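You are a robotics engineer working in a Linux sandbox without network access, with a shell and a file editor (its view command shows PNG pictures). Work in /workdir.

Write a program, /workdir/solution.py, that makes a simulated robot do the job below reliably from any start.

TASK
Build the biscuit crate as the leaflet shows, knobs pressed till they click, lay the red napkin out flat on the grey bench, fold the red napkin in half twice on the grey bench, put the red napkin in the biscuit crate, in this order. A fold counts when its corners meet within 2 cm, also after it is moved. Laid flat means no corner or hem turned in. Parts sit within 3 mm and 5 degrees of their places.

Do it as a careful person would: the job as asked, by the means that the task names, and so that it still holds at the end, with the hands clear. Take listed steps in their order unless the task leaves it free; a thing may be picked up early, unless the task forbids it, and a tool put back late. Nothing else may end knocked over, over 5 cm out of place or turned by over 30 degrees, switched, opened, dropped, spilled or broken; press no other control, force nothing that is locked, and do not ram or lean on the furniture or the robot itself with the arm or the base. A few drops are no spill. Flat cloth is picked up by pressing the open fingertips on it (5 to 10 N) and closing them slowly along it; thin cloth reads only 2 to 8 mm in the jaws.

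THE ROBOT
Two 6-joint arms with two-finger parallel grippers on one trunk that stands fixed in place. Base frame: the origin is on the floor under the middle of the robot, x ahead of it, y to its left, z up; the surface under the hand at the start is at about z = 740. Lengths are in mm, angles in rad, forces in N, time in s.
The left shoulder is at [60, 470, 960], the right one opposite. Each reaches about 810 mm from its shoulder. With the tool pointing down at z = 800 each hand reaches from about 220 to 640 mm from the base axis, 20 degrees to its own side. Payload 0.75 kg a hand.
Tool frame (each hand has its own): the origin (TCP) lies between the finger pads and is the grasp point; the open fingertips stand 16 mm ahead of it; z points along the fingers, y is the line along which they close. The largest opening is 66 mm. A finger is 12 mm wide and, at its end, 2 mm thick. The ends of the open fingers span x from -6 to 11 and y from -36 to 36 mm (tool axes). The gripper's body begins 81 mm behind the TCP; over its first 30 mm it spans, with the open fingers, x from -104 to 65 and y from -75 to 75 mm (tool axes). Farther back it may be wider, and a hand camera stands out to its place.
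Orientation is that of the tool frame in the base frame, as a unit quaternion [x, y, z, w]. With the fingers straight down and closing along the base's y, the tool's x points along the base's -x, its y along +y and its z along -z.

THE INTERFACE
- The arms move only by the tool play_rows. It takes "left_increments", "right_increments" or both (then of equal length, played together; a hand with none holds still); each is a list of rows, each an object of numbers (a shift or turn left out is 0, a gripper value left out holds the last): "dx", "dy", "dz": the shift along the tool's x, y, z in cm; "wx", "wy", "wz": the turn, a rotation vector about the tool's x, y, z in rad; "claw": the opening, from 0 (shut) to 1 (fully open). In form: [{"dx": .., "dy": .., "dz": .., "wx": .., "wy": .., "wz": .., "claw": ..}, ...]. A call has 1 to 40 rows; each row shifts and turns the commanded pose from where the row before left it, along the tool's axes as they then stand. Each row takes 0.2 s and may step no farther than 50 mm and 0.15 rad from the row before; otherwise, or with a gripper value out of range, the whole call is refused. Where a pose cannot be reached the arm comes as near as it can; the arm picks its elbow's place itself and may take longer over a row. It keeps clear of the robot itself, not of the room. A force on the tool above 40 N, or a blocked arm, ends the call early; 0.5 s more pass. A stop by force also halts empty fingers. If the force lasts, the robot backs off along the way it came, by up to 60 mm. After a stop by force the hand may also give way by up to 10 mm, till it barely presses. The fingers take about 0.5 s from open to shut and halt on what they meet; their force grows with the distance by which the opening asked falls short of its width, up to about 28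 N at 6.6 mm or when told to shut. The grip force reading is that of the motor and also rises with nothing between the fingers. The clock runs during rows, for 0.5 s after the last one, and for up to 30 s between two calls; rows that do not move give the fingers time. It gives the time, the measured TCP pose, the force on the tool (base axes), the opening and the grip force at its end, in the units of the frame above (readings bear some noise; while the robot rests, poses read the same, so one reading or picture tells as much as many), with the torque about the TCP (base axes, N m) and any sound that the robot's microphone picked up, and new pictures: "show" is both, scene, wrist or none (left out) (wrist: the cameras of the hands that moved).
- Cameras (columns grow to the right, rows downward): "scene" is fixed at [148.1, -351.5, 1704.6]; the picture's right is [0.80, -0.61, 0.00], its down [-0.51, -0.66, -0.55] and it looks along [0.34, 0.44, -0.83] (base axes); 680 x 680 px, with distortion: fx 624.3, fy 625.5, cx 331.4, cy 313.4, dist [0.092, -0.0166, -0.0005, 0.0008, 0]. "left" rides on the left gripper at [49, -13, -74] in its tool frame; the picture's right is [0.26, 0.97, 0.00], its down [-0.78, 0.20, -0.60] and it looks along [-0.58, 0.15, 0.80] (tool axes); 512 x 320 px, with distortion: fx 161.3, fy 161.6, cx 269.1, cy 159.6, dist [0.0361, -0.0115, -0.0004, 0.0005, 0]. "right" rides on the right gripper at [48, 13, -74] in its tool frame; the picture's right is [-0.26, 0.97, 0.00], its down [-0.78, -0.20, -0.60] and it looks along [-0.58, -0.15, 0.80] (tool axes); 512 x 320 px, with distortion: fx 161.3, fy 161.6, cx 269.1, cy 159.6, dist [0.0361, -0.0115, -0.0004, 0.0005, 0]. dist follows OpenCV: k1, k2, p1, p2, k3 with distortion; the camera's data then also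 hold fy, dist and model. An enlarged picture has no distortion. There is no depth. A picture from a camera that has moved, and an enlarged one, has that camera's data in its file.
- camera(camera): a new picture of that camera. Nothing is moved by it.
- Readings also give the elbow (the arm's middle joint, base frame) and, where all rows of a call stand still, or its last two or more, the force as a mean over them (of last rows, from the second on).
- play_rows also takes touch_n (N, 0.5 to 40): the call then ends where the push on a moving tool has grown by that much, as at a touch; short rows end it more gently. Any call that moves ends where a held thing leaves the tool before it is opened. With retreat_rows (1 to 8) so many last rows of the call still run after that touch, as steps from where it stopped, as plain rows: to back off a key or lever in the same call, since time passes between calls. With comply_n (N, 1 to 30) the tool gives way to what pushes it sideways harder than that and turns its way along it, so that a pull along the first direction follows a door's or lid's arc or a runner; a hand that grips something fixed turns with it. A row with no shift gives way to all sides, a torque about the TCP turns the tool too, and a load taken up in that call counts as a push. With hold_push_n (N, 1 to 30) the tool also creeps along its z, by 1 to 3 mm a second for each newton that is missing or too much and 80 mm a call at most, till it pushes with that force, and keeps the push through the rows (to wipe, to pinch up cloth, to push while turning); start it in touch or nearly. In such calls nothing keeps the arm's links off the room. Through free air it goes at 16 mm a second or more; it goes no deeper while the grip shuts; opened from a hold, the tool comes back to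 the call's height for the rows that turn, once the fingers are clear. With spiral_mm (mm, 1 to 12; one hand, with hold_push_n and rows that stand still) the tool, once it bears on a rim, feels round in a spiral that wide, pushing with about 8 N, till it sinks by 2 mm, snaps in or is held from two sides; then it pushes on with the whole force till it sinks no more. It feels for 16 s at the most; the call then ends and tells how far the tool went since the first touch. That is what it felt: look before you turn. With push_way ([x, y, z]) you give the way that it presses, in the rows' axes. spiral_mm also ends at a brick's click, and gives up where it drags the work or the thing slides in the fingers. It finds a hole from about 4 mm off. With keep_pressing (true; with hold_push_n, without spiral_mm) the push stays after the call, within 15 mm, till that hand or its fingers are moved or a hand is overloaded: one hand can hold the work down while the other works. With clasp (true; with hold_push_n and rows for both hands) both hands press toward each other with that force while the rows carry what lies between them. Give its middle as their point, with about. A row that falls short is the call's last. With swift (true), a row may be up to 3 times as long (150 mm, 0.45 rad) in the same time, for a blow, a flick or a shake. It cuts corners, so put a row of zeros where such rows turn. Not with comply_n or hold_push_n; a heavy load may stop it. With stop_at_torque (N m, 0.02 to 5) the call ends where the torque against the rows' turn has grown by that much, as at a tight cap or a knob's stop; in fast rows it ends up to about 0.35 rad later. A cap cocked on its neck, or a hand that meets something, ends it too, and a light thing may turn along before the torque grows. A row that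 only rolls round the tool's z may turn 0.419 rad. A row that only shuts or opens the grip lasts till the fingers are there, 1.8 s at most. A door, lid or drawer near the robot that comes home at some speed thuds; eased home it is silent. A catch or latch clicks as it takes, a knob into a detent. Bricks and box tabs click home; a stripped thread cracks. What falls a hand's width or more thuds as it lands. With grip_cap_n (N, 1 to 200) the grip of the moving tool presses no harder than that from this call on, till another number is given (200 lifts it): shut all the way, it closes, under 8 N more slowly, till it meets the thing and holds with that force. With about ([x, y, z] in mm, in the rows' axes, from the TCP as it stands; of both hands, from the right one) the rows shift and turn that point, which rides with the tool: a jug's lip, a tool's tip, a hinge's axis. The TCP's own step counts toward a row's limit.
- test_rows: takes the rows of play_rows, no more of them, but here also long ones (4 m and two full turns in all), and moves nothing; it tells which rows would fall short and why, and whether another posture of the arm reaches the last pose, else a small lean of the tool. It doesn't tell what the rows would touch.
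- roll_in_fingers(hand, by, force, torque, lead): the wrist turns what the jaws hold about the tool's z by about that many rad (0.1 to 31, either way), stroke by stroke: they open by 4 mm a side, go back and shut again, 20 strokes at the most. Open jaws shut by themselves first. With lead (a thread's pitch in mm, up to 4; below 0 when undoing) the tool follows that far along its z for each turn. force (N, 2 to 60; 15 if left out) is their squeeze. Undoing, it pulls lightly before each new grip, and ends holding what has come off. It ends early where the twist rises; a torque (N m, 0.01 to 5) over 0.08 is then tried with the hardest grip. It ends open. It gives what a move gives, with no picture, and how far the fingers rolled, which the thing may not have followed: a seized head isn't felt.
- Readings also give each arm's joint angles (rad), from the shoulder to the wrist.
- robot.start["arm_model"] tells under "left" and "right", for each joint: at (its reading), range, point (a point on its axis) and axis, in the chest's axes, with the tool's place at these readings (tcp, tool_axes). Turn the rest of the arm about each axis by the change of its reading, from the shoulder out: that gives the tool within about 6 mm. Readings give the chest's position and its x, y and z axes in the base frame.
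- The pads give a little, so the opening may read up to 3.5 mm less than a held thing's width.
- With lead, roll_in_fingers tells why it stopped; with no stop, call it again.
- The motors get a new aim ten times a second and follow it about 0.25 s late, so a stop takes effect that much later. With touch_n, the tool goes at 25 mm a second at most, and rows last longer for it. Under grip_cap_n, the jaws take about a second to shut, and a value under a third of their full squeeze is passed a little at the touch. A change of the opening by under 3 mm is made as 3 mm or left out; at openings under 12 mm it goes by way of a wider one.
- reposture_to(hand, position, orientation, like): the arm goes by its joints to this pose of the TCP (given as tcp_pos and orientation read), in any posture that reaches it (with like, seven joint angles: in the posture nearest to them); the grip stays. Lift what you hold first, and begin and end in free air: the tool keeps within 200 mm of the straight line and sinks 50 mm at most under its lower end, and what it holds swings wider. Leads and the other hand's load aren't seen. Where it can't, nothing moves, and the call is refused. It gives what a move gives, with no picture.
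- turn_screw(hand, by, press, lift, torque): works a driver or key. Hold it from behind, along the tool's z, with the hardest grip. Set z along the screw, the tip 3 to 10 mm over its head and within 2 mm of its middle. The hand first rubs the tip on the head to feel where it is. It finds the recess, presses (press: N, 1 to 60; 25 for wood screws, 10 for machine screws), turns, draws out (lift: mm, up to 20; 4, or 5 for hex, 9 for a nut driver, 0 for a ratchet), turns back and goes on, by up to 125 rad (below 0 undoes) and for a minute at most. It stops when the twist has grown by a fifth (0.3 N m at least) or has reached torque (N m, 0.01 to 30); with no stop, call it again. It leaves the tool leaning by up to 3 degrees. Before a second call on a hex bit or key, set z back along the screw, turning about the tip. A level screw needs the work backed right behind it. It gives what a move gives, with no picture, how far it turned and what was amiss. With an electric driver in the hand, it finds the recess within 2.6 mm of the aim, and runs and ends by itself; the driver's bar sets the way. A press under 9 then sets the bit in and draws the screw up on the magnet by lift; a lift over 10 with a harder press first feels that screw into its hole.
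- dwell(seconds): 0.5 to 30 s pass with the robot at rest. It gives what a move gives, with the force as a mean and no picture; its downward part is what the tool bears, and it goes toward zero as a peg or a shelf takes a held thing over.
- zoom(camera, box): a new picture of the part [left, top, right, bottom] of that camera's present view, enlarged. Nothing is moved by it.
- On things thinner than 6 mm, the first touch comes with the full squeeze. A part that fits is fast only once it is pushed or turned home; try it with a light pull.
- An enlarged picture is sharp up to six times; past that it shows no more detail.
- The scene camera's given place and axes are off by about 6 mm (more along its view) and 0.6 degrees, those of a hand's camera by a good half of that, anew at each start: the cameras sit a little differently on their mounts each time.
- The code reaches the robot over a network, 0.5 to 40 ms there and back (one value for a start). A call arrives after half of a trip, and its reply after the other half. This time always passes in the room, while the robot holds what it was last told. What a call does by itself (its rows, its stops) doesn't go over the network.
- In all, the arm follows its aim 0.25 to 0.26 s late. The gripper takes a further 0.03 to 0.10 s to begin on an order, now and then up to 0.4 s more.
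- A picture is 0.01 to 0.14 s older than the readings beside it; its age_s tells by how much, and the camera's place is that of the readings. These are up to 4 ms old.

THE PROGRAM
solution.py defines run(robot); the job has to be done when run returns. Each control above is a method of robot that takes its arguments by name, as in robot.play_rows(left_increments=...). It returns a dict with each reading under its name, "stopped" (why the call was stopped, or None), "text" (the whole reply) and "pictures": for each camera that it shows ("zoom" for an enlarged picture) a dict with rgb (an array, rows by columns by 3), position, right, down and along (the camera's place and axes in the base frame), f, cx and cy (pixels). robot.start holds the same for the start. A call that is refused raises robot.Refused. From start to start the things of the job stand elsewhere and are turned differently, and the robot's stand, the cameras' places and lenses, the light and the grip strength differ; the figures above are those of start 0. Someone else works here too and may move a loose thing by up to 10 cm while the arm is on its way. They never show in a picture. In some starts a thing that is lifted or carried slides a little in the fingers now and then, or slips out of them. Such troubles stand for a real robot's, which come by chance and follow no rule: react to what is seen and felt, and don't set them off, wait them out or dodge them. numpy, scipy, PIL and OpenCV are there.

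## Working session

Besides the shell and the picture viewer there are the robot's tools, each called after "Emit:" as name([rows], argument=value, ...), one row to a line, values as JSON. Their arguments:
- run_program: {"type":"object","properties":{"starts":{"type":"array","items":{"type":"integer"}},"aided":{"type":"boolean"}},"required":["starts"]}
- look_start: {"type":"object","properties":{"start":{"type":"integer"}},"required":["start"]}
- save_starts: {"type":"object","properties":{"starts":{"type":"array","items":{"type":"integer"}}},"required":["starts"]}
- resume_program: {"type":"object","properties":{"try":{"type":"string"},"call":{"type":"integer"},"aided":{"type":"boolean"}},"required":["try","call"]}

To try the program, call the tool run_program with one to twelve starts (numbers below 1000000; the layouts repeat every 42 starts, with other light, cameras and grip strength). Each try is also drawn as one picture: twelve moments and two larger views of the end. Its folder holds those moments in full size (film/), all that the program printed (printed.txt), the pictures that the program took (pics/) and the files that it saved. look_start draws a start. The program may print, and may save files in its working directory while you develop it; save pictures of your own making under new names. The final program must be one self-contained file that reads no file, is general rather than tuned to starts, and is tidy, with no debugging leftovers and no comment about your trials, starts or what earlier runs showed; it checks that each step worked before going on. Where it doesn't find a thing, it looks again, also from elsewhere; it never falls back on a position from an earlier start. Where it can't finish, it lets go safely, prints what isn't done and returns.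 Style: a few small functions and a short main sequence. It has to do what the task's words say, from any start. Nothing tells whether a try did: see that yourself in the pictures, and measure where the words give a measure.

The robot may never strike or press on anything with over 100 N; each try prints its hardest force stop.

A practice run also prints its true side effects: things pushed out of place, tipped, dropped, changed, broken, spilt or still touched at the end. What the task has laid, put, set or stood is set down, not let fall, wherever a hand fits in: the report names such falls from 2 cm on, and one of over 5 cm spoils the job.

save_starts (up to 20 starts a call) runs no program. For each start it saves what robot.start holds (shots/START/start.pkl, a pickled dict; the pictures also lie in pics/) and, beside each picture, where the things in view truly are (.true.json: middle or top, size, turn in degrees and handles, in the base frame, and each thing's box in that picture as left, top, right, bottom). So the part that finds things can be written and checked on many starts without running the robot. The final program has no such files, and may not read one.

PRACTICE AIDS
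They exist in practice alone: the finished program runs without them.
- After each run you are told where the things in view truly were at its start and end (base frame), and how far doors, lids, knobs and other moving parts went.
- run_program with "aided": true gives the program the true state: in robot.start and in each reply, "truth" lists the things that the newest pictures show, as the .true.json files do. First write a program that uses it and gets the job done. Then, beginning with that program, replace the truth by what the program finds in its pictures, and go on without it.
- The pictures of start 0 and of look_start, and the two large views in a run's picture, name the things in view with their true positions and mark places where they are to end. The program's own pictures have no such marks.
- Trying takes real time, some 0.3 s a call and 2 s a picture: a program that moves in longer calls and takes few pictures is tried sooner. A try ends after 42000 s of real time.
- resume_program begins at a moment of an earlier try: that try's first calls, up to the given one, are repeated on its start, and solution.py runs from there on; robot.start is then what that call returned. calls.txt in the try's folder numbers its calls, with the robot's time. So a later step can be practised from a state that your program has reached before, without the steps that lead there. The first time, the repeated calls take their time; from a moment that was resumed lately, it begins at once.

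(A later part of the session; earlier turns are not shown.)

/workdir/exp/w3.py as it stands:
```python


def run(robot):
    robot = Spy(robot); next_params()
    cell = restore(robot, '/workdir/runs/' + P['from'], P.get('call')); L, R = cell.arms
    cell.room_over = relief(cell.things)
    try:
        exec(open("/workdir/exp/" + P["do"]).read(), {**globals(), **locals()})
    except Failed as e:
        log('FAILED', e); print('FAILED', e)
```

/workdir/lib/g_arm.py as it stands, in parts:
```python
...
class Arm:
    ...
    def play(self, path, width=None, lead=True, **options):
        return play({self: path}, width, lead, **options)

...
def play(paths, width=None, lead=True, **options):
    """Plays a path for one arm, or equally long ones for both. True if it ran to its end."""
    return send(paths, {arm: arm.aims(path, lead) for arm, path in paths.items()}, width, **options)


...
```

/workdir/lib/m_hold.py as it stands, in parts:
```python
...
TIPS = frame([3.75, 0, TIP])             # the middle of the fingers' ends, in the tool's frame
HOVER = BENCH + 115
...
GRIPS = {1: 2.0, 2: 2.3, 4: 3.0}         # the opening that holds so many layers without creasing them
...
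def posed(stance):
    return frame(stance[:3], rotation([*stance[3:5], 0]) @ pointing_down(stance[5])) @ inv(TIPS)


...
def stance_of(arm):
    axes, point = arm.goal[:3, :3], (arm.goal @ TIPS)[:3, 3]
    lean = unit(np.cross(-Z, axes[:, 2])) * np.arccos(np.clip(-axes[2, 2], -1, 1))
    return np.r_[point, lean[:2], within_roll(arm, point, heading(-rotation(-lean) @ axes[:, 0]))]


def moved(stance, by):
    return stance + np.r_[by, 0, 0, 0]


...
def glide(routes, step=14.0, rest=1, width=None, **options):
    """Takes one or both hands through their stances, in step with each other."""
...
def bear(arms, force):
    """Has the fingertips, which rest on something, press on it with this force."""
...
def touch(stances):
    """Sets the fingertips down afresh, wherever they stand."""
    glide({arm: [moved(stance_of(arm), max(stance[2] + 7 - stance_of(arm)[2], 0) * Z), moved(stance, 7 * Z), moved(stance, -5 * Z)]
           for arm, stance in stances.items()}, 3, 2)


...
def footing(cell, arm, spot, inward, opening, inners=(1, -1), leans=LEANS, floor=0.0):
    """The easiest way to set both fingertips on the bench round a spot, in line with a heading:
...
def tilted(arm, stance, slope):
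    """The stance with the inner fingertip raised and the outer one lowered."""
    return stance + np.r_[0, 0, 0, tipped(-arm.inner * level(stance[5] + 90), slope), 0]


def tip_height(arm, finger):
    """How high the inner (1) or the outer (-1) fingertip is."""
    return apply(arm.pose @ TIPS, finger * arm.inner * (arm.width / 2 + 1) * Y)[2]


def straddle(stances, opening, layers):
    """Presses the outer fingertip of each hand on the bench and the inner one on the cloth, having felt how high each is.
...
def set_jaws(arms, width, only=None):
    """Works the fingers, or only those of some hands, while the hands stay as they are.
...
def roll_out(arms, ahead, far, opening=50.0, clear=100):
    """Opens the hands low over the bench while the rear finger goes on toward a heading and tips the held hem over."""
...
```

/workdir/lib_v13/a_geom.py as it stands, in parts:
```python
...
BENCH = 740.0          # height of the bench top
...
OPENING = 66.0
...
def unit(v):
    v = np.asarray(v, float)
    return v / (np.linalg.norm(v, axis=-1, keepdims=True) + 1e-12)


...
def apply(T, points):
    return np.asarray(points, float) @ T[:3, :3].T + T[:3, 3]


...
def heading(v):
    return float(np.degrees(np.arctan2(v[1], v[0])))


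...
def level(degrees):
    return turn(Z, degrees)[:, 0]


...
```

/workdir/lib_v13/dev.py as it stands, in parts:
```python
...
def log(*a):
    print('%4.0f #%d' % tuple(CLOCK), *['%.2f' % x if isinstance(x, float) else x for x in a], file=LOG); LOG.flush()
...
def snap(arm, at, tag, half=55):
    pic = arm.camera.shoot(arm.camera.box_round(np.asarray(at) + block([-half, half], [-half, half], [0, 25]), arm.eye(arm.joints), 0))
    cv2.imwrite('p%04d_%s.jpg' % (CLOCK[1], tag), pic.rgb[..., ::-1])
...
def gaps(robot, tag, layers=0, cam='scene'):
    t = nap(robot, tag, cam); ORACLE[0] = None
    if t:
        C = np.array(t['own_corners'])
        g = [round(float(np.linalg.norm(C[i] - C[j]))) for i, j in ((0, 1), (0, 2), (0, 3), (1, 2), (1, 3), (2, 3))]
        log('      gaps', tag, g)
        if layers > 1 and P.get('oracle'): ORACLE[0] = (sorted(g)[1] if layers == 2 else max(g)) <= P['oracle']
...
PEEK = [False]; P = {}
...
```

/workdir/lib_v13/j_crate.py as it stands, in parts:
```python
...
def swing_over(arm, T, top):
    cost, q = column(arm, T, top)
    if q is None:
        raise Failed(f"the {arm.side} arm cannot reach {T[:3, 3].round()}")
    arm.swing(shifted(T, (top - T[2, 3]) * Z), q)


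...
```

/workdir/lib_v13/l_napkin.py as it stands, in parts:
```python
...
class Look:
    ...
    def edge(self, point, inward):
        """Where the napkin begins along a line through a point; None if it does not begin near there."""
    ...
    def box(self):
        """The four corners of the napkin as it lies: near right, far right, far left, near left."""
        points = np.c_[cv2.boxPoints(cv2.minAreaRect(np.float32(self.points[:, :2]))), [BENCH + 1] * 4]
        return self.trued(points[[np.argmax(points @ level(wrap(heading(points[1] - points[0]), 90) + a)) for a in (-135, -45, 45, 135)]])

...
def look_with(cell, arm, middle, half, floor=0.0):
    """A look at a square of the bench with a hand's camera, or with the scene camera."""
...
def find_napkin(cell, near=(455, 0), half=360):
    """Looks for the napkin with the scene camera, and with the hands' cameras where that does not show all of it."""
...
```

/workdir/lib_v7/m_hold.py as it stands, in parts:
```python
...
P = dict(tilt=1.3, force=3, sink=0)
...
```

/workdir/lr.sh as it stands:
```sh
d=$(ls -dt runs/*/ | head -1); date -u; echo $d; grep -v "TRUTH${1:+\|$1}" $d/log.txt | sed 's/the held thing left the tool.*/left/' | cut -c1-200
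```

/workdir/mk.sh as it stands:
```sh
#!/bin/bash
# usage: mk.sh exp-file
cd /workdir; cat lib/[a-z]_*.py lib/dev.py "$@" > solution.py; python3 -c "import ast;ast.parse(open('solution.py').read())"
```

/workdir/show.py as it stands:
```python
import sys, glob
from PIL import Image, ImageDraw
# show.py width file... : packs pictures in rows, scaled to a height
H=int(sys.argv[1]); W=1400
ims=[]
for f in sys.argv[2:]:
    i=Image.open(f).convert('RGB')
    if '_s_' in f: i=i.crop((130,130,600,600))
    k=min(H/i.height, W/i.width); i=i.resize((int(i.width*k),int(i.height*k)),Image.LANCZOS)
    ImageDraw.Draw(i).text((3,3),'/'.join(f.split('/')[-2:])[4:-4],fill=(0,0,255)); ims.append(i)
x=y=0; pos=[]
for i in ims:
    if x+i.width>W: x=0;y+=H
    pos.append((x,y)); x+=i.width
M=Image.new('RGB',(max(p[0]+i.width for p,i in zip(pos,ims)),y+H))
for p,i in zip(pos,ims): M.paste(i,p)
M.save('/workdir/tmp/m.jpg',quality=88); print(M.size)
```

View /workdir/tmp/m.jpg

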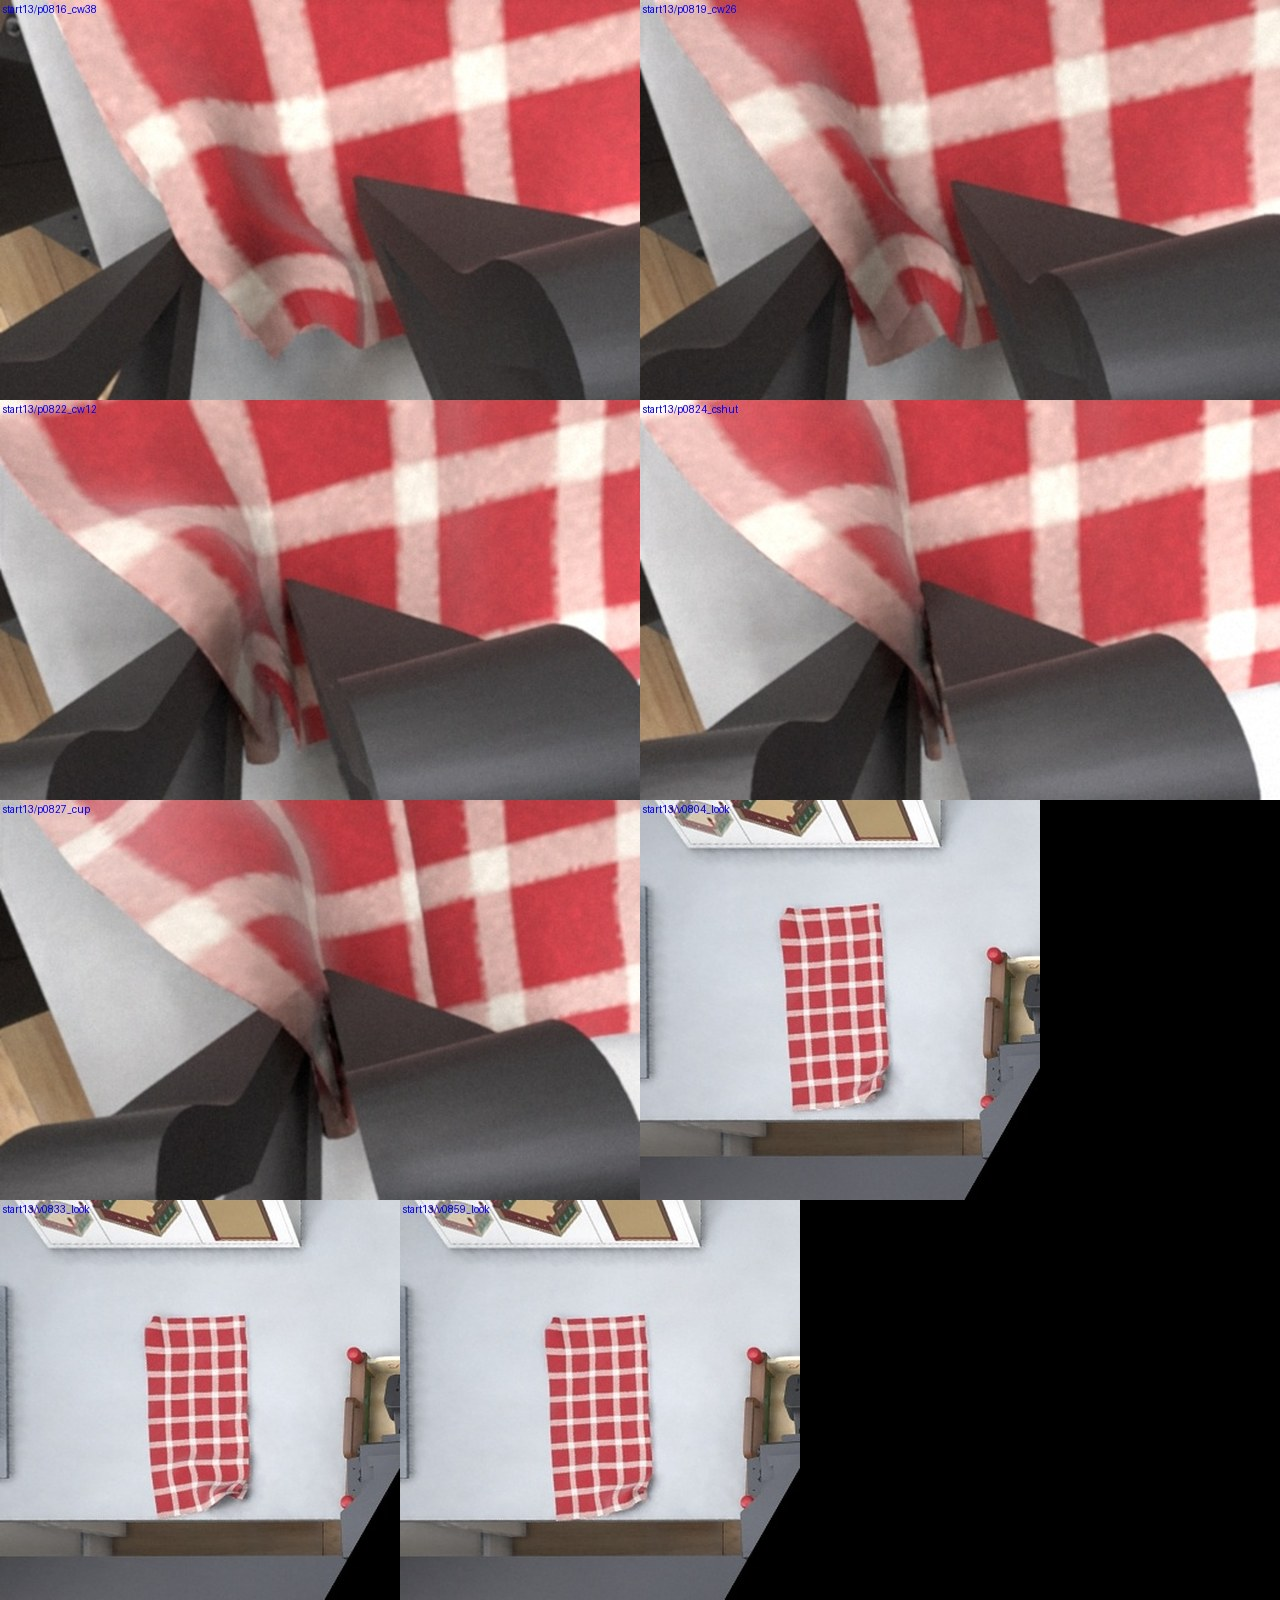

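```bash
cd /workdir && cat > exp/d_sc.py <<'EOF'
PEEK[0] = False
def attempt(tag, along=None, depth=30, press=6, drift=0.5, keep=0.4, lean=0.3, side=26, extra=0.0, pics=(24, 14), spare=14, cell=cell, L=L, R=R):
    if 'c' not in P:
        P['c'] = find_napkin(cell, (450, 0), 290).box()
    corners = P['c']; gaps(cell.robot, 'before ' + tag)
    inward = heading(corners[1:3].mean(0) - corners.mean(0)); arm = R
    point = corners[0] + side * unit(corners[3] - corners[0]); opening = min(depth + spare, OPENING)
    if along: point, inward = corners[0] + along * level(inward), inward + 90
    def plan(p, inners):
        _, st, arm.inner = footing(cell, arm, p + (depth + 1 - opening / 2) * level(inward), inward, opening, inners, [lean, -lean] if along else [lean]); return st
    st = plan(point, (1, -1))
    swing_over(arm, posed(st), HOVER); glide({arm: [moved(st, 55 * Z)]}, 20, 2, OPENING)
    st = plan(look_with(cell, arm, point, 60).edge(point, inward), [arm.inner])
    rise = straddle({arm: st}, opening, 2)[arm]
    start = tilted(arm, stance_of(arm), -rise / opening); rise += extra
    if extra: touch({arm: tilted(arm, start, rise / opening)}); start[2] = stance_of(arm)[2]
    if press != 6 or extra: bear([arm], press); start[2] = stance_of(arm)[2]
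    trim = arm.trim
    pose = lambda w: posed(moved(tilted(arm, start, rise / max(w, keep * opening)), (opening - w) * drift * arm.inner * level(start[5] + 90)))
    def shot(name, pic=True):
        if pic: snap(arm, stance_of(arm)[:3] + 2 * Z, tag + name, 28)
        log('    ', tag, name, arm.width, arm.squeeze, 'tips', tip_height(arm, -1) - BENCH, tip_height(arm, 1) - BENCH, arm.force, 'inner at', apply(arm.pose @ TIPS, arm.inner * (arm.width / 2 + 1) * Y)[:2])
    w = opening; shot('open', False)
    for stop in pics:
        widths = np.linspace(w, stop, max(int((w - stop) / 4), 1) + 1)[1:]; w = stop
        for _ in range(3):
            arm.trim = trim
            if play({arm: [pose(v) for v in widths]}, widths, False, grip_cap_n=200): break
            widths = np.r_[widths[widths < arm.width - 2][:-1], stop]
        shot('w%d' % stop)
    set_jaws([arm], GRIPS[2]); shot('shut')
    arm.trim = np.zeros(6); glide({arm: [moved(stance_of(arm), 8 * Z), moved(stance_of(arm), 12 * level(inward) + 24 * Z)]}, 5, grip_cap_n=8); shot('up'); gaps(cell.robot, 'UP ' + tag)
    glide({arm: [moved(stance_of(arm), -14 * level(inward) - 12 * Z)]}, 6); roll_out([arm], inward + 180, 10, 36)
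attempt('a', extra=-0.8, side=60)
attempt('b', 100, extra=0, lean=0)
attempt('c', 160, extra=-0.8)
attempt('d', 220, extra=-0.8, lean=0, depth=36)
attempt('e', 280, extra=-0.8, depth=22, pics=(22, 14))
find_napkin(cell, (450, 0), 290); gaps(cell.robot, 'end')
EOF
echo '[{"from":"101_start13/once725.pkl","call":743,"do":"d_sc.py"}]' > tmp/params.json; ./mk.sh exp/w3.py
```

```text
(no output)
```

Emit:
resume_program(try="101_start13", call=743, aided=true)

```text
start 13: the program crashed; ended at 1081 s after 78 calls; force stops 0; side effects: none; picture: runs/114_start13/film.png
truly, at the start (base frame, mm): crate base middle [464.0, 87.0, 779.0], turned -101.0 degrees; green fir side middle [499.0, 437.0, 773.0], turned 0.0 degrees; red star side middle [499.0, 402.0, 773.0], turned 0.0 degrees; cream arched side middle [499.0, 367.0, 784.0], turned 0.0 degrees; green fir side middle [500.0, 332.0, 773.0], turned 0.0 degrees; handle rail middle [499.0, 518.0, 781.0], turned 0.0 degrees; handle rail middle [499.0, 475.0, 781.0], turned 0.0 degrees; red corner knob middle [296.0, 506.0, 751.0], turned -63.0 degrees; red corner knob middle [282.0, 429.0, 751.0], turned -5.0 degrees; red corner knob middle [377.0, 285.0, 751.0], turned -68.0 degrees; red corner knob middle [286.0, 331.0, 751.0], turned 159.0 degrees; red napkin middle [483.0, -229.0, 757.0], its own corners [[441.0, -255.0, 740.0], [388.0, -229.0, 757.0], [434.0, -199.0, 771.0], [572.0, -304.0, 741.0]], 25% lying open; grey bench top [645.0, 30.0, 740.0], turned 90.0 degrees; biscuit crate top [464.0, 87.0, 749.0], turned -101.0 degrees; crate parts board middle [474.0, 422.0, 750.0], turned -90.0 degrees
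truly, at the end (base frame, mm): crate base middle [370.0, -406.0, 779.0], turned -93.0 degrees; red star side middle [255.0, -401.0, 775.0], turned -93.0 degrees; cream arched side middle [485.0, -410.0, 786.0], turned 87.0 degrees; green fir side middle [375.0, -291.0, 775.0], turned -3.0 degrees; handle rail middle [375.0, -291.0, 822.0], turned -3.0 degrees; red corner knob middle [490.0, -296.0, 823.0], turned 63.0 degrees; red corner knob middle [260.0, -286.0, 823.0], turned 121.0 degrees; red napkin middle [437.0, -14.0, 744.0], its own corners [[589.0, -84.0, 742.0], [325.0, -115.0, 752.0], [318.0, -122.0, 741.0], [593.0, -77.0, 741.0]], 46% lying open; grey bench top [645.0, 30.0, 740.0], turned 90.0 degrees; crate parts board middle [474.0, 422.0, 750.0], turned -90.0 degrees; biscuit crate leaflet middle [795.0, 30.0, 873.0], turned -90.0 degrees
Traceback (most recent call last):
  File "solution.py", line 2508, in run
    exec(open("/workdir/exp/" + P["do"]).read(), {**globals(), **locals()})
    ~~~~^^^^^^^^^^^^^^^^^^^^^^^^^^^^^^^^^^^^^^^^^^^^^^^^^^^^^^^^^^^^^^^^^^^
  File "<string>", line 37, in <module>
  File "<string>", line 12, in attempt
  File "solution.py", line 1651, in posed
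    return frame(stance[:3], rotation([*stance[3:5], 0]) @ pointing_down(stance[5])) @ inv(TIPS)
                 ~~~~~~^^^^
TypeError: 'NoneType' object is not subscriptable
```

```bash
cd /workdir && ./lr.sh 'STOP.*left\|NAP before\|gaps'; d=$(ls -dt runs/*/ | head -1); python3 show.py 218 $d/p0*.jpg
```

```text
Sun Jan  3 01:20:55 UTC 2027
runs/114_start13/
   0 #0 PARAMS {'from': '101_start13/once725.pkl', 'call': 743, 'do': 'd_sc.py'}
 997 #757   straddle [ 1.2  1.6 -0.1  2.4]
1001 #759      a open 44.20 0.30 tips 1.21 2.75 [ -6.3 -11.7  18.6] inner at [313.6 -15.8]
1003 #761      a w24 24.10 0.80 tips 1.51 3.04 [-7.6 -8.9 14.1] inner at [312.6 -14.1]
1005 #763      a w14 14.20 0.00 tips 1.40 2.77 [ 0.5  1.8 14.6] inner at [313.1 -13.7]
1010 #765      a shut 6.30 5.50 tips 2.20 2.96 [-2.1 -0.4 10.8] inner at [310.4 -13.2]
1014 #768      a up 2.60 1.10 tips 20.41 20.80 [ 0.1 -0.2 -6.8] inner at [319.3 -16.4]
1014 #769    NAP UP a [[611, -71, 742], [309, -78, 755], [285, -75, 747], [610, -69, 741]] 0.46 776.00
1035 #782   straddle [ 0.2  1.2 -0.2  1.5]
1035 #782      b open 44.20 0.70 tips -0.04 1.70 [-5.8 -4.3 14.5] inner at [384.2 -43.6]
1036 #784      b w24 23.80 5.70 tips 0.11 1.60 [-13.4 -17.8  21.9] inner at [385.5 -50.6]
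1038 #786      b w14 12.90 4.60 tips 0.24 1.78 [ 3.1  0.4 17.9] inner at [388.6 -46.5]
1039 #787    jaws stopped 2.30 [2.3]
1040 #789      b shut 2.30 1.60 tips 0.98 1.47 [ 7.6  6.6 18.5] inner at [388.5 -49.8]
1042 #791      b up 2.00 1.30 tips 20.71 21.13 [-0.7 -1.6 -6.1] inner at [383.5 -38.1]
1042 #792    NAP UP b [[603, -77, 742], [328, -91, 757], [300, -101, 741], [609, -70, 741]] 0.48 783.00
1063 #805   straddle [ 1.8  1.7 -0.   2.4]
1067 #807      c open 44.20 1.50 tips 1.86 3.32 [-3.6 -3.1 17.6] inner at [446.3 -40.6]
1069 #809      c w24 23.40 4.70 tips 1.77 3.20 [-4.6 -5.3 15.9] inner at [447.2 -43. ]
1071 #812      c w14 13.20 0.30 tips 1.97 3.22 [ -5.1 -10.2  12.7] inner at [447.8 -42.9]
1073 #814      c shut 2.30 30.30 tips 2.73 3.10 [-3.7 -7.5 11.8] inner at [446.9 -46.1]
1076 #816      c up 3.00 2.00 tips 24.57 24.96 [-0.9 -1.8  0.4] inner at [444.3 -35.1]
1076 #817    NAP UP c [[578, -85, 741], [329, -114, 751], [319, -122, 741], [583, -78, 741]] 0.44 785.00
(1392, 654)
```

View /workdir/tmp/m.jpg

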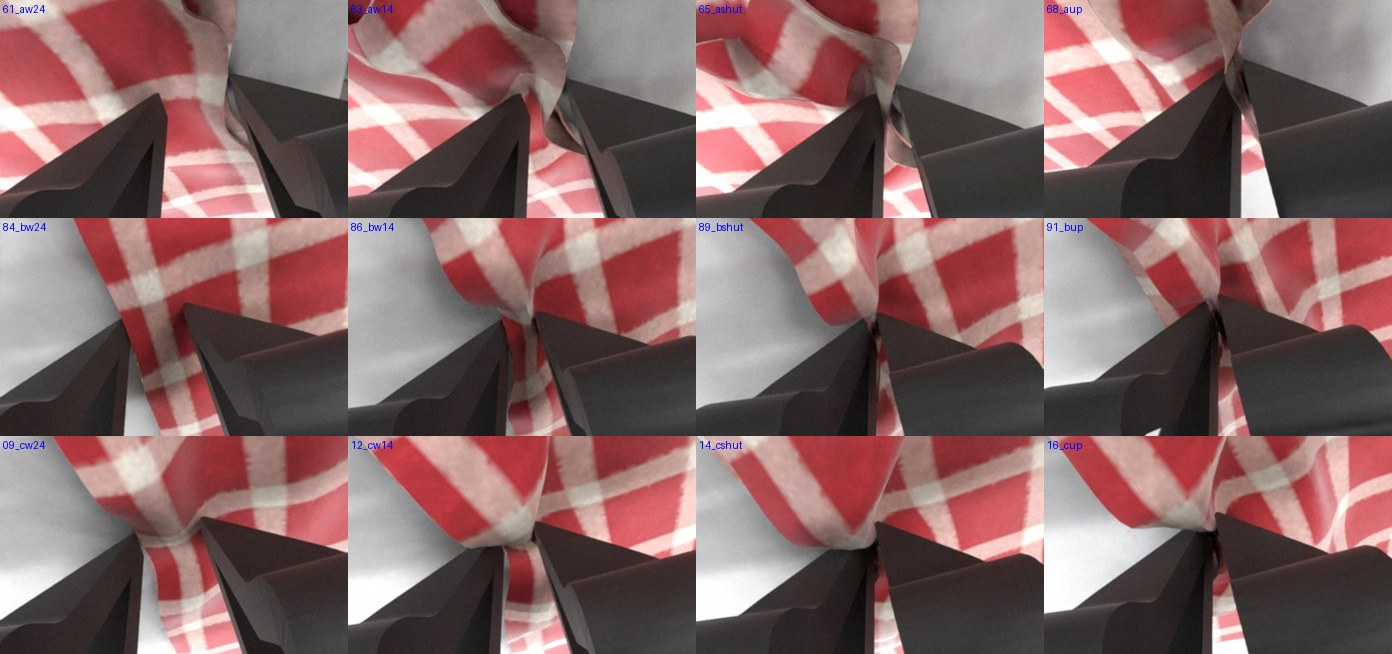

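```bash
cd /workdir && for r in 103 104 105 106 107 108 109 110; do echo == $r; grep "PARAMS\|NAP\|PINCHED\|clamp" runs/${r}_start13/log.txt | cut -c1-170 | head -12; done; python3 show.py 218 runs/10{4,5,6,7,8}_start13/p*_upr.jpg runs/110_start13/p*_upr.jpg
```

```text
== 103
   0 #0 PARAMS {'from': '101_start13/once725.pkl', 'call': 743, 'do': 'd_f2.py', 'oracle': 24, 'way': 'B'}
 980 #748    NAP laid2 [[619, -71, 742], [290, -78, 754], [283, -84, 741], [617, -69, 741]] 0.50 757.00
1003 #760   clamp [(2.6, 1.4)]
1005 #763    NAP scooped [[604, -90, 741], [326, -113, 755], [309, -122, 741], [605, -85, 741]] 0.46 789.00
1027 #771   clamp [(7.9, 3.6)]
1031 #773   PINCHED [3.3] [3.0] [0.1]
1031 #774    NAP pinched [[603, -69, 742], [327, -109, 754], [302, -110, 741], [604, -64, 741]] 0.43 782.00
1032 #776    NAP raised [[601, -71, 742], [338, -117, 755], [311, -118, 741], [601, -67, 741]] 0.42 805.00
1034 #780    NAP loose [[602, -71, 742], [339, -118, 754], [311, -118, 741], [602, -66, 741]] 0.44 782.00
1046 #788   clamp [(3.3, 2.6)]
1047 #790    NAP retaken [[595, -80, 741], [375, -131, 755], [330, -134, 741], [605, -65, 741]] 0.43 801.00
1054 #797    NAP laid2 [[596, -79, 742], [374, -132, 754], [331, -134, 741], [605, -65, 741]] 0.43 796.00
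== 104
   0 #0 PARAMS {'from': '101_start13/once725.pkl', 'call': 743, 'do': 'd_p1.py', 'oracle': 24, 'tests': [[0.5, 14, 0.3, 4], [0.72, 24, 0.3, 4], [0.28, 10, 0.0, 4]]}
 980 #748    NAP laid2 [[619, -71, 742], [290, -78, 754], [283, -84, 741], [617, -69, 741]] 0.50 757.00
 982 #750    NAP  [[619, -71, 742], [290, -78, 754], [283, -84, 741], [617, -69, 741]] 0.50 757.00
 998 #757    NAP  [[600, -86, 742], [314, -95, 754], [307, -101, 741], [598, -83, 741]] 0.47 756.00
1001 #760    NAP  [[597, -89, 742], [310, -95, 754], [303, -101, 741], [597, -84, 741]] 0.47 763.00
1013 #768    NAP  [[611, -81, 742], [312, -94, 754], [302, -101, 741], [610, -76, 741]] 0.49 759.00
1026 #776    NAP  [[585, -92, 752], [308, -94, 754], [299, -100, 741], [585, -89, 741]] 0.47 765.00
1028 #778    NAP  [[584, -98, 742], [308, -94, 754], [298, -100, 741], [584, -93, 741]] 0.47 768.00
1040 #787    NAP  [[602, -93, 742], [307, -94, 754], [298, -100, 741], [600, -89, 741]] 0.48 765.00
1052 #795    NAP  [[607, -93, 742], [323, -94, 758], [300, -101, 741], [605, -89, 741]] 0.48 762.00
1054 #797    NAP  [[606, -95, 742], [318, -99, 758], [295, -103, 741], [605, -89, 741]] 0.47 771.00
== 105
   0 #0 PARAMS {'from': '101_start13/once725.pkl', 'call': 743, 'do': 'd_f2.py', 'oracle': 24, 'way': 'B', 'press': 14}
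 980 #748    NAP laid2 [[619, -71, 742], [290, -78, 754], [283, -84, 741], [617, -69, 741]] 0.50 757.00
 999 #758   clamp [(2.6, 26.9), (2.3, 1.2)]
1002 #761   PINCHED [2.6, 2.3] [2.6, 2.3] [25.0, 1.5]
1002 #762    NAP pinched [[592, -71, 742], [307, -72, 754], [288, -73, 741], [603, -60, 741]] 0.45 786.00
1014 #770    NAP hung [[580, -93, 773], [534, -72, 777], [502, -20, 741], [535, -11, 741]] 0.10 940.00
1022 #773    NAP down [[497, -95, 741], [470, -66, 741], [500, -11, 741], [524, 10, 741]] 0.29 771.00
1026 #778    NAP out [[498, -94, 741], [470, -66, 741], [500, -11, 741], [524, 10, 741]] 0.30 770.00
1031 #782    NAP laid4 [[498, -94, 741], [470, -66, 741], [500, -11, 741], [524, 10, 741]] 0.30 770.00
== 106
   0 #0 PARAMS {'from': '101_start13/once725.pkl', 'call': 743, 'do': 'd_f2.py', 'oracle': 24, 'way': 'B', 'press': 8}
 980 #748    NAP laid2 [[619, -71, 742], [290, -78, 754], [283, -84, 741], [617, -69, 741]] 0.50 757.00
1004 #764   clamp [(4.0, 4.3), (2.6, 0.6)]
1009 #767   PINCHED [4.0, 2.6] [4.0, 2.6] [5.7, 0.1]
1009 #768    NAP pinched [[592, -72, 741], [306, -73, 754], [289, -75, 741], [605, -57, 741]] 0.45 788.00
1016 #776    NAP laid2 [[592, -71, 741], [305, -73, 754], [289, -75, 741], [605, -57, 741]] 0.45 773.00
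1044 #791   clamp [(7.3, 7.0), (7.3, 3.6)]
1052 #797   PINCHED [4.0, 4.0] [3.0, 3.3] [1.8, 3.7]
1052 #798    NAP pinched [[568, -63, 742], [321, -70, 754], [302, -72, 741], [586, -49, 741]] 0.40 802.00
1058 #803    NAP hung [[566, -86, 787], [529, -73, 794], [555, -79, 767], [556, -73, 767]] 0.07 956.00
1065 #805    NAP down [[478, -87, 750], [440, -76, 741], [488, -83, 742], [493, -76, 741]] 0.22 786.00
1070 #810    NAP out [[478, -87, 750], [440, -76, 741], [488, -82, 742], [493, -76, 741]] 0.27 763.00
== 107
   0 #0 PARAMS {'from': '101_start13/once725.pkl', 'call': 743, 'do': 'd_f2.py', 'oracle': 24, 'way': 'B', 'press': 15}
 980 #748    NAP laid2 [[619, -71, 742], [290, -78, 754], [283, -84, 741], [617, -69, 741]] 0.50 757.00
1003 #763    NAP gathered [[602, -68, 742], [304, -80, 754], [295, -86, 741], [601, -67, 741]] 0.46 761.00
1009 #764   clamp [(4.0, 7.8), (7.6, 5.6)]
1014 #768   PINCHED [4.0, 2.6] [4.0, 2.6] [6.6, 0.9]
1014 #769    NAP pinched [[595, -66, 742], [310, -48, 754], [299, -53, 741], [596, -64, 741]] 0.40 828.00
1020 #774    NAP hung [[570, -33, 782], [523, -18, 790], [534, 13, 769], [552, -1, 771]] 0.10 985.00
1028 #776    NAP down [[491, -105, 741], [456, -42, 741], [506, 0, 741], [497, -28, 741]] 0.25 802.00
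1032 #781    NAP out [[492, -104, 741], [456, -42, 741], [506, 0, 740], [497, -28, 741]] 0.28 780.00
1037 #785    NAP laid4 [[492, -104, 741], [456, -42, 741], [506, 0, 740], [497, -28, 741]] 0.28 780.00
== 108
   0 #0 PARAMS {'from': '101_start13/once725.pkl', 'call': 743, 'do': 'd_f2.py', 'oracle': 24, 'way': 'B', 'press': 15}
 980 #748    NAP laid2 [[619, -71, 742], [290, -78, 754], [283, -84, 741], [617, -69, 741]] 0.50 757.00
1002 #763    NAP gathered [[601, -70, 742], [305, -80, 754], [295, -86, 741], [600, -68, 741]] 0.46 762.00
1008 #764   clamp [(4.0, 9.4), (7.3, 4.0)]
1016 #767   PINCHED [4.0, 4.6] [2.6, 2.0] [16.3, 15.7]
1016 #768    NAP pinched [[592, -75, 742], [311, -78, 754], [299, -83, 741], [595, -71, 741]] 0.45 790.00
1022 #773    NAP hung [[570, -89, 777], [513, -75, 790], [535, -27, 741], [546, -12, 741]] 0.08 946.00
1030 #775    NAP down [[497, -92, 741], [463, -70, 741], [523, -12, 741], [532, 13, 745]] 0.28 776.00
1034 #780    NAP out [[498, -92, 741], [463, -70, 741], [522, -12, 741], [533, 13, 745]] 0.29 771.00
1039 #784    NAP laid4 [[498, -92, 741], [463, -70, 741], [522, -12, 741], [533, 13, 745]] 0.29 771.00
== 109
   0 #0 PARAMS {'from': '101_start13/once725.pkl', 'call': 743, 'do': 'd_f2.py', 'oracle': 24, 'way': 'B', 'press': 15, 'shut': 3.0, 'opening': 62}
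 980 #748    NAP laid2 [[619, -71, 742], [290, -78, 754], [283, -84, 741], [617, -69, 741]] 0.50 757.00
1010 #769    NAP gathered [[594, -75, 742], [316, -80, 754], [300, -82, 741], [593, -72, 741]] 0.44 765.00
1016 #770   clamp [(6.9, 7.1), (11.6, 25.5)]
1022 #774   PINCHED [6.9, 11.9] [3.3, 11.9] [2.1, 14.5]
1022 #775    NAP pinched [[597, -73, 742], [321, -82, 754], [300, -81, 741], [597, -71, 741]] 0.44 791.00
1028 #780    NAP hung [[568, -87, 770], [532, -81, 788], [497, -1, 741], [541, -3, 741]] 0.10 942.00
1035 #782    NAP down [[498, -93, 741], [456, -80, 741], [484, -3, 741], [545, 37, 743]] 0.29 774.00
1040 #787    NAP out [[501, -93, 741], [456, -80, 741], [484, -3, 741], [546, 37, 742]] 0.30 772.00
1045 #791    NAP laid4 [[501, -93, 741], [456, -80, 741], [484, -3, 741], [546, 37, 742]] 0.30 772.00
== 110
   0 #0 PARAMS {'from': '101_start13/once725.pkl', 'call': 743, 'do': 'd_p2.py', 'oracle': 24}
 980 #748    NAP laid2 [[619, -71, 742], [290, -78, 754], [283, -84, 741], [617, -69, 741]] 0.50 757.00
 982 #750    NAP  [[619, -71, 742], [290, -78, 754], [283, -84, 741], [617, -69, 741]] 0.50 757.00
1001 #763    NAP  [[586, -98, 741], [309, -93, 754], [297, -96, 741], [601, -81, 741]] 0.48 759.00
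1008 #775    NAP  [[586, -100, 741], [320, -103, 754], [303, -106, 741], [597, -83, 741]] 0.47 758.00
1017 #781    NAP  [[586, -100, 741], [320, -103, 754], [303, -106, 741], [597, -83, 741]] 0.47 758.00
1018 #783    NAP  [[589, -101, 741], [314, -103, 754], [298, -106, 741], [599, -84, 741]] 0.47 771.00
1020 #787    NAP  [[574, -107, 741], [332, -105, 754], [298, -106, 741], [599, -84, 741]] 0.47 811.00Traceback (most recent call last):
  File "/workdir/show.py", line 7, in <module>
    i=Image.open(f).convert('RGB')
      ~~~~~~~~~~^^^
    fp = builtins.open(filename, "rb")
FileNotFoundError: [Errno 2] No such file or directory: 'runs/104_start13/p*_upr.jpg'
```

View /workdir/tmp/m.jpg

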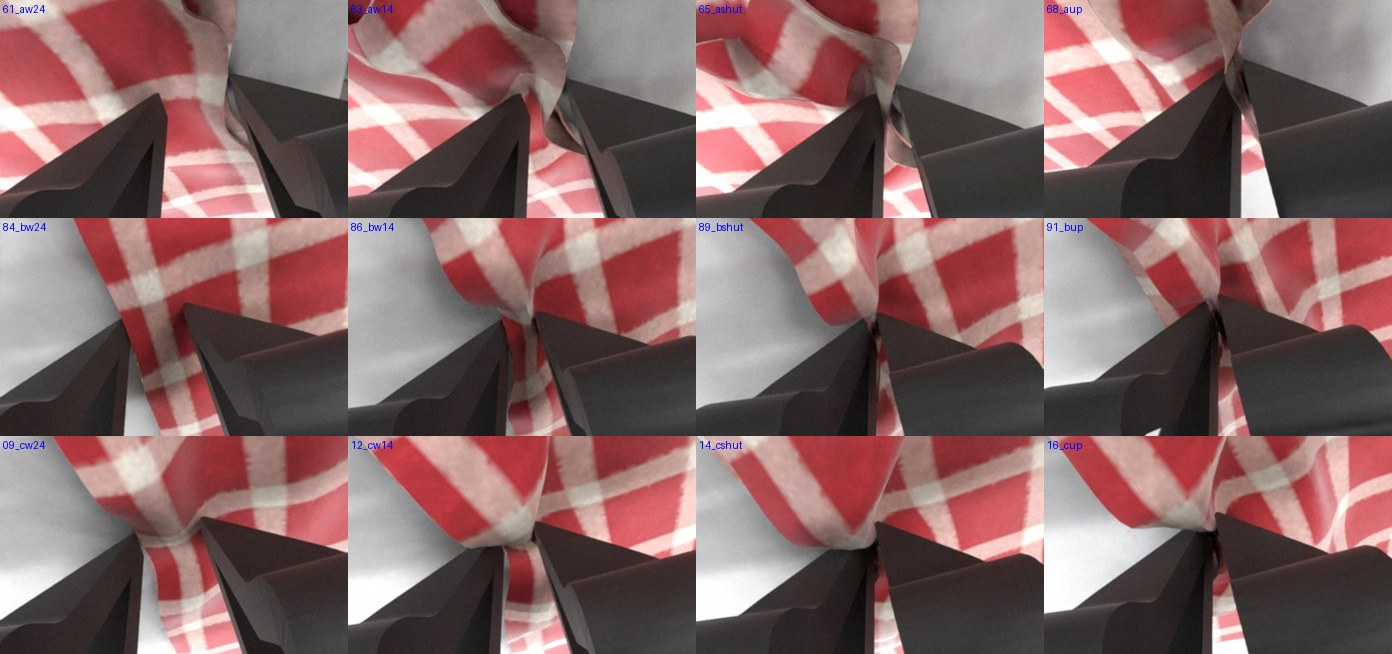

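```bash
cd /workdir && sed 's/the held thing left the tool.*/left/' runs/114_start13/log.txt | grep -v "TRUTH\|gaps" | cut -c1-150; sed 's/the held thing left the tool.*/left/' runs/102_start13/log.txt | grep -v "TRUTH\|gaps" | cut -c1-150 | head -20; sed -n '/^7[56][0-9]/p' runs/114_start13/calls.txt | cut -c1-260 | head -20
```

```text
   0 #0 PARAMS {'from': '101_start13/once725.pkl', 'call': 743, 'do': 'd_sc.py'}
 980 #748    NAP before a [[619, -71, 742], [290, -78, 754], [283, -84, 741], [617, -69, 741]] 0.50 757.00
 997 #757   straddle [ 1.2  1.6 -0.1  2.4]
1001 #759      a open 44.20 0.30 tips 1.21 2.75 [ -6.3 -11.7  18.6] inner at [313.6 -15.8]
1003 #761      a w24 24.10 0.80 tips 1.51 3.04 [-7.6 -8.9 14.1] inner at [312.6 -14.1]
1005 #763      a w14 14.20 0.00 tips 1.40 2.77 [ 0.5  1.8 14.6] inner at [313.1 -13.7]
1010 #765      a shut 6.30 5.50 tips 2.20 2.96 [-2.1 -0.4 10.8] inner at [310.4 -13.2]
1012 #766    STOP play_rows stopped in row 4 (right hand): left
1014 #768      a up 2.60 1.10 tips 20.41 20.80 [ 0.1 -0.2 -6.8] inner at [319.3 -16.4]
1014 #769    NAP UP a [[611, -71, 742], [309, -78, 755], [285, -75, 747], [610, -69, 741]] 0.46 776.00
1018 #773    NAP before b [[611, -71, 742], [295, -85, 752], [284, -83, 741], [610, -69, 741]] 0.49 757.00
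1035 #782   straddle [ 0.2  1.2 -0.2  1.5]
1035 #782      b open 44.20 0.70 tips -0.04 1.70 [-5.8 -4.3 14.5] inner at [384.2 -43.6]
1036 #784      b w24 23.80 5.70 tips 0.11 1.60 [-13.4 -17.8  21.9] inner at [385.5 -50.6]
1038 #786      b w14 12.90 4.60 tips 0.24 1.78 [ 3.1  0.4 17.9] inner at [388.6 -46.5]
1039 #787    STOP play_rows stopped in row 1 (right hand): left
1039 #787    jaws stopped 2.30 [2.3]
1040 #789      b shut 2.30 1.60 tips 0.98 1.47 [ 7.6  6.6 18.5] inner at [388.5 -49.8]
1042 #791      b up 2.00 1.30 tips 20.71 21.13 [-0.7 -1.6 -6.1] inner at [383.5 -38.1]
1042 #792    NAP UP b [[603, -77, 742], [328, -91, 757], [300, -101, 741], [609, -70, 741]] 0.48 783.00
1047 #796    NAP before c [[605, -77, 742], [313, -96, 751], [297, -101, 741], [610, -69, 741]] 0.49 761.00
1063 #805   straddle [ 1.8  1.7 -0.   2.4]
1067 #807      c open 44.20 1.50 tips 1.86 3.32 [-3.6 -3.1 17.6] inner at [446.3 -40.6]
1069 #809      c w24 23.40 4.70 tips 1.77 3.20 [-4.6 -5.3 15.9] inner at [447.2 -43. ]
1070 #810    STOP play_rows stopped in row 2 (right hand): left
1071 #812      c w14 13.20 0.30 tips 1.97 3.22 [ -5.1 -10.2  12.7] inner at [447.8 -42.9]
1073 #814      c shut 2.30 30.30 tips 2.73 3.10 [-3.7 -7.5 11.8] inner at [446.9 -46.1]
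1076 #816      c up 3.00 2.00 tips 24.57 24.96 [-0.9 -1.8  0.4] inner at [444.3 -35.1]
1076 #817    NAP UP c [[578, -85, 741], [329, -114, 751], [319, -122, 741], [583, -78, 741]] 0.44 785.00
1081 #821    NAP before d [[589, -84, 742], [325, -115, 752], [318, -122, 741], [593, -77, 741]] 0.46 770.00
   0 #0 PARAMS {'from': '101_start13/once725.pkl', 'call': 743, 'do': 'd_f2.py', 'oracle': 24, 'way': 'B'}
 980 #748    NAP laid2 [[619, -71, 742], [290, -78, 754], [283, -84, 741], [617, -69, 741]] 0.50 757.00
 980 #748 NEAT 2 [ 5.5  7.4 11.2 15.2] squares 33 regular 32 [ 4.7  4.8  5.1  5.1  5.9 11.8]
 980 #748   plan right 0.18 [455.1 -58.4 742.8   0.   -0.2   3.3] 1
 984 #751   edges (array([455.7, -69.4, 741. ]), 93.33054080532231) [455.7 -68.9 741. ]
 984 #751   plan right 0.18 [455.1 -57.9 742.8   0.   -0.2   3.3] 1
 997 #757   straddle [ 0.9  1.3 -0.1  1.9]
1000 #758    STOP play_rows stopped in row 9 (right hand): left
1002 #760    STOP play_rows stopped in row 1 (right hand): left
1003 #761   clamp [(3.0, 1.9)]
1006 #762   SCOOPED 36 [3.0] [2.6] [2.0]
1006 #763     up r p [457.3 -53.9 779.5] err [-0.8 -2.  -3.1] [-0.5  0.4  0.1] F [-2.1 -1.8 -6.4] w 2.60
1006 #764    NAP scooped [[608, -89, 742], [317, -110, 757], [315, -121, 741], [607, -85, 741]] 0.47 780.00
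1008 #766     tilted r p [459.7 -60.1 775.1] err [-1.  -1.2 -4.9] [-0.5  0.1 -0.2] F [2.4 2.2 3.4] w 2.60
1025 #773   clamp [(7.3, 5.9)]
1025 #773   JAM left 7.30
1027 #774    STOP play_rows stopped in row 2 (left hand): left
1031 #776   PINCHED [2.6] [3.6] [5.5]
1031 #777    NAP pinched [[607, -74, 742], [309, -89, 755], [306, -97, 741], [606, -72, 741]] 0.44 783.00
1031 #778     up l p [444.3  78.5 782.8] err [-1.2  1.2 -3.7] [0.4 0.3 0.2] F [ 7.4 -8.1 -5.7] w 3.60
750 983.7 s play_rows
751 983.7 s zoom
752 985.3 s play_rows
753 986.3 s dwell
754 988.9 s play_rows
755 992.2 s play_rows
756 995.3 s play_rows
757 996.9 s play_rows
758 999.6 s play_rows
759 1001.1 s play_rows
760 1003.2 s play_rows
761 1003.2 s zoom
762 1004.7 s play_rows
763 1004.7 s zoom
764 1010.2 s play_rows
765 1010.2 s zoom
766 1012.0 s play_rows
767 1013.5 s play_rows
768 1013.5 s zoom
769 1013.6 s camera
```

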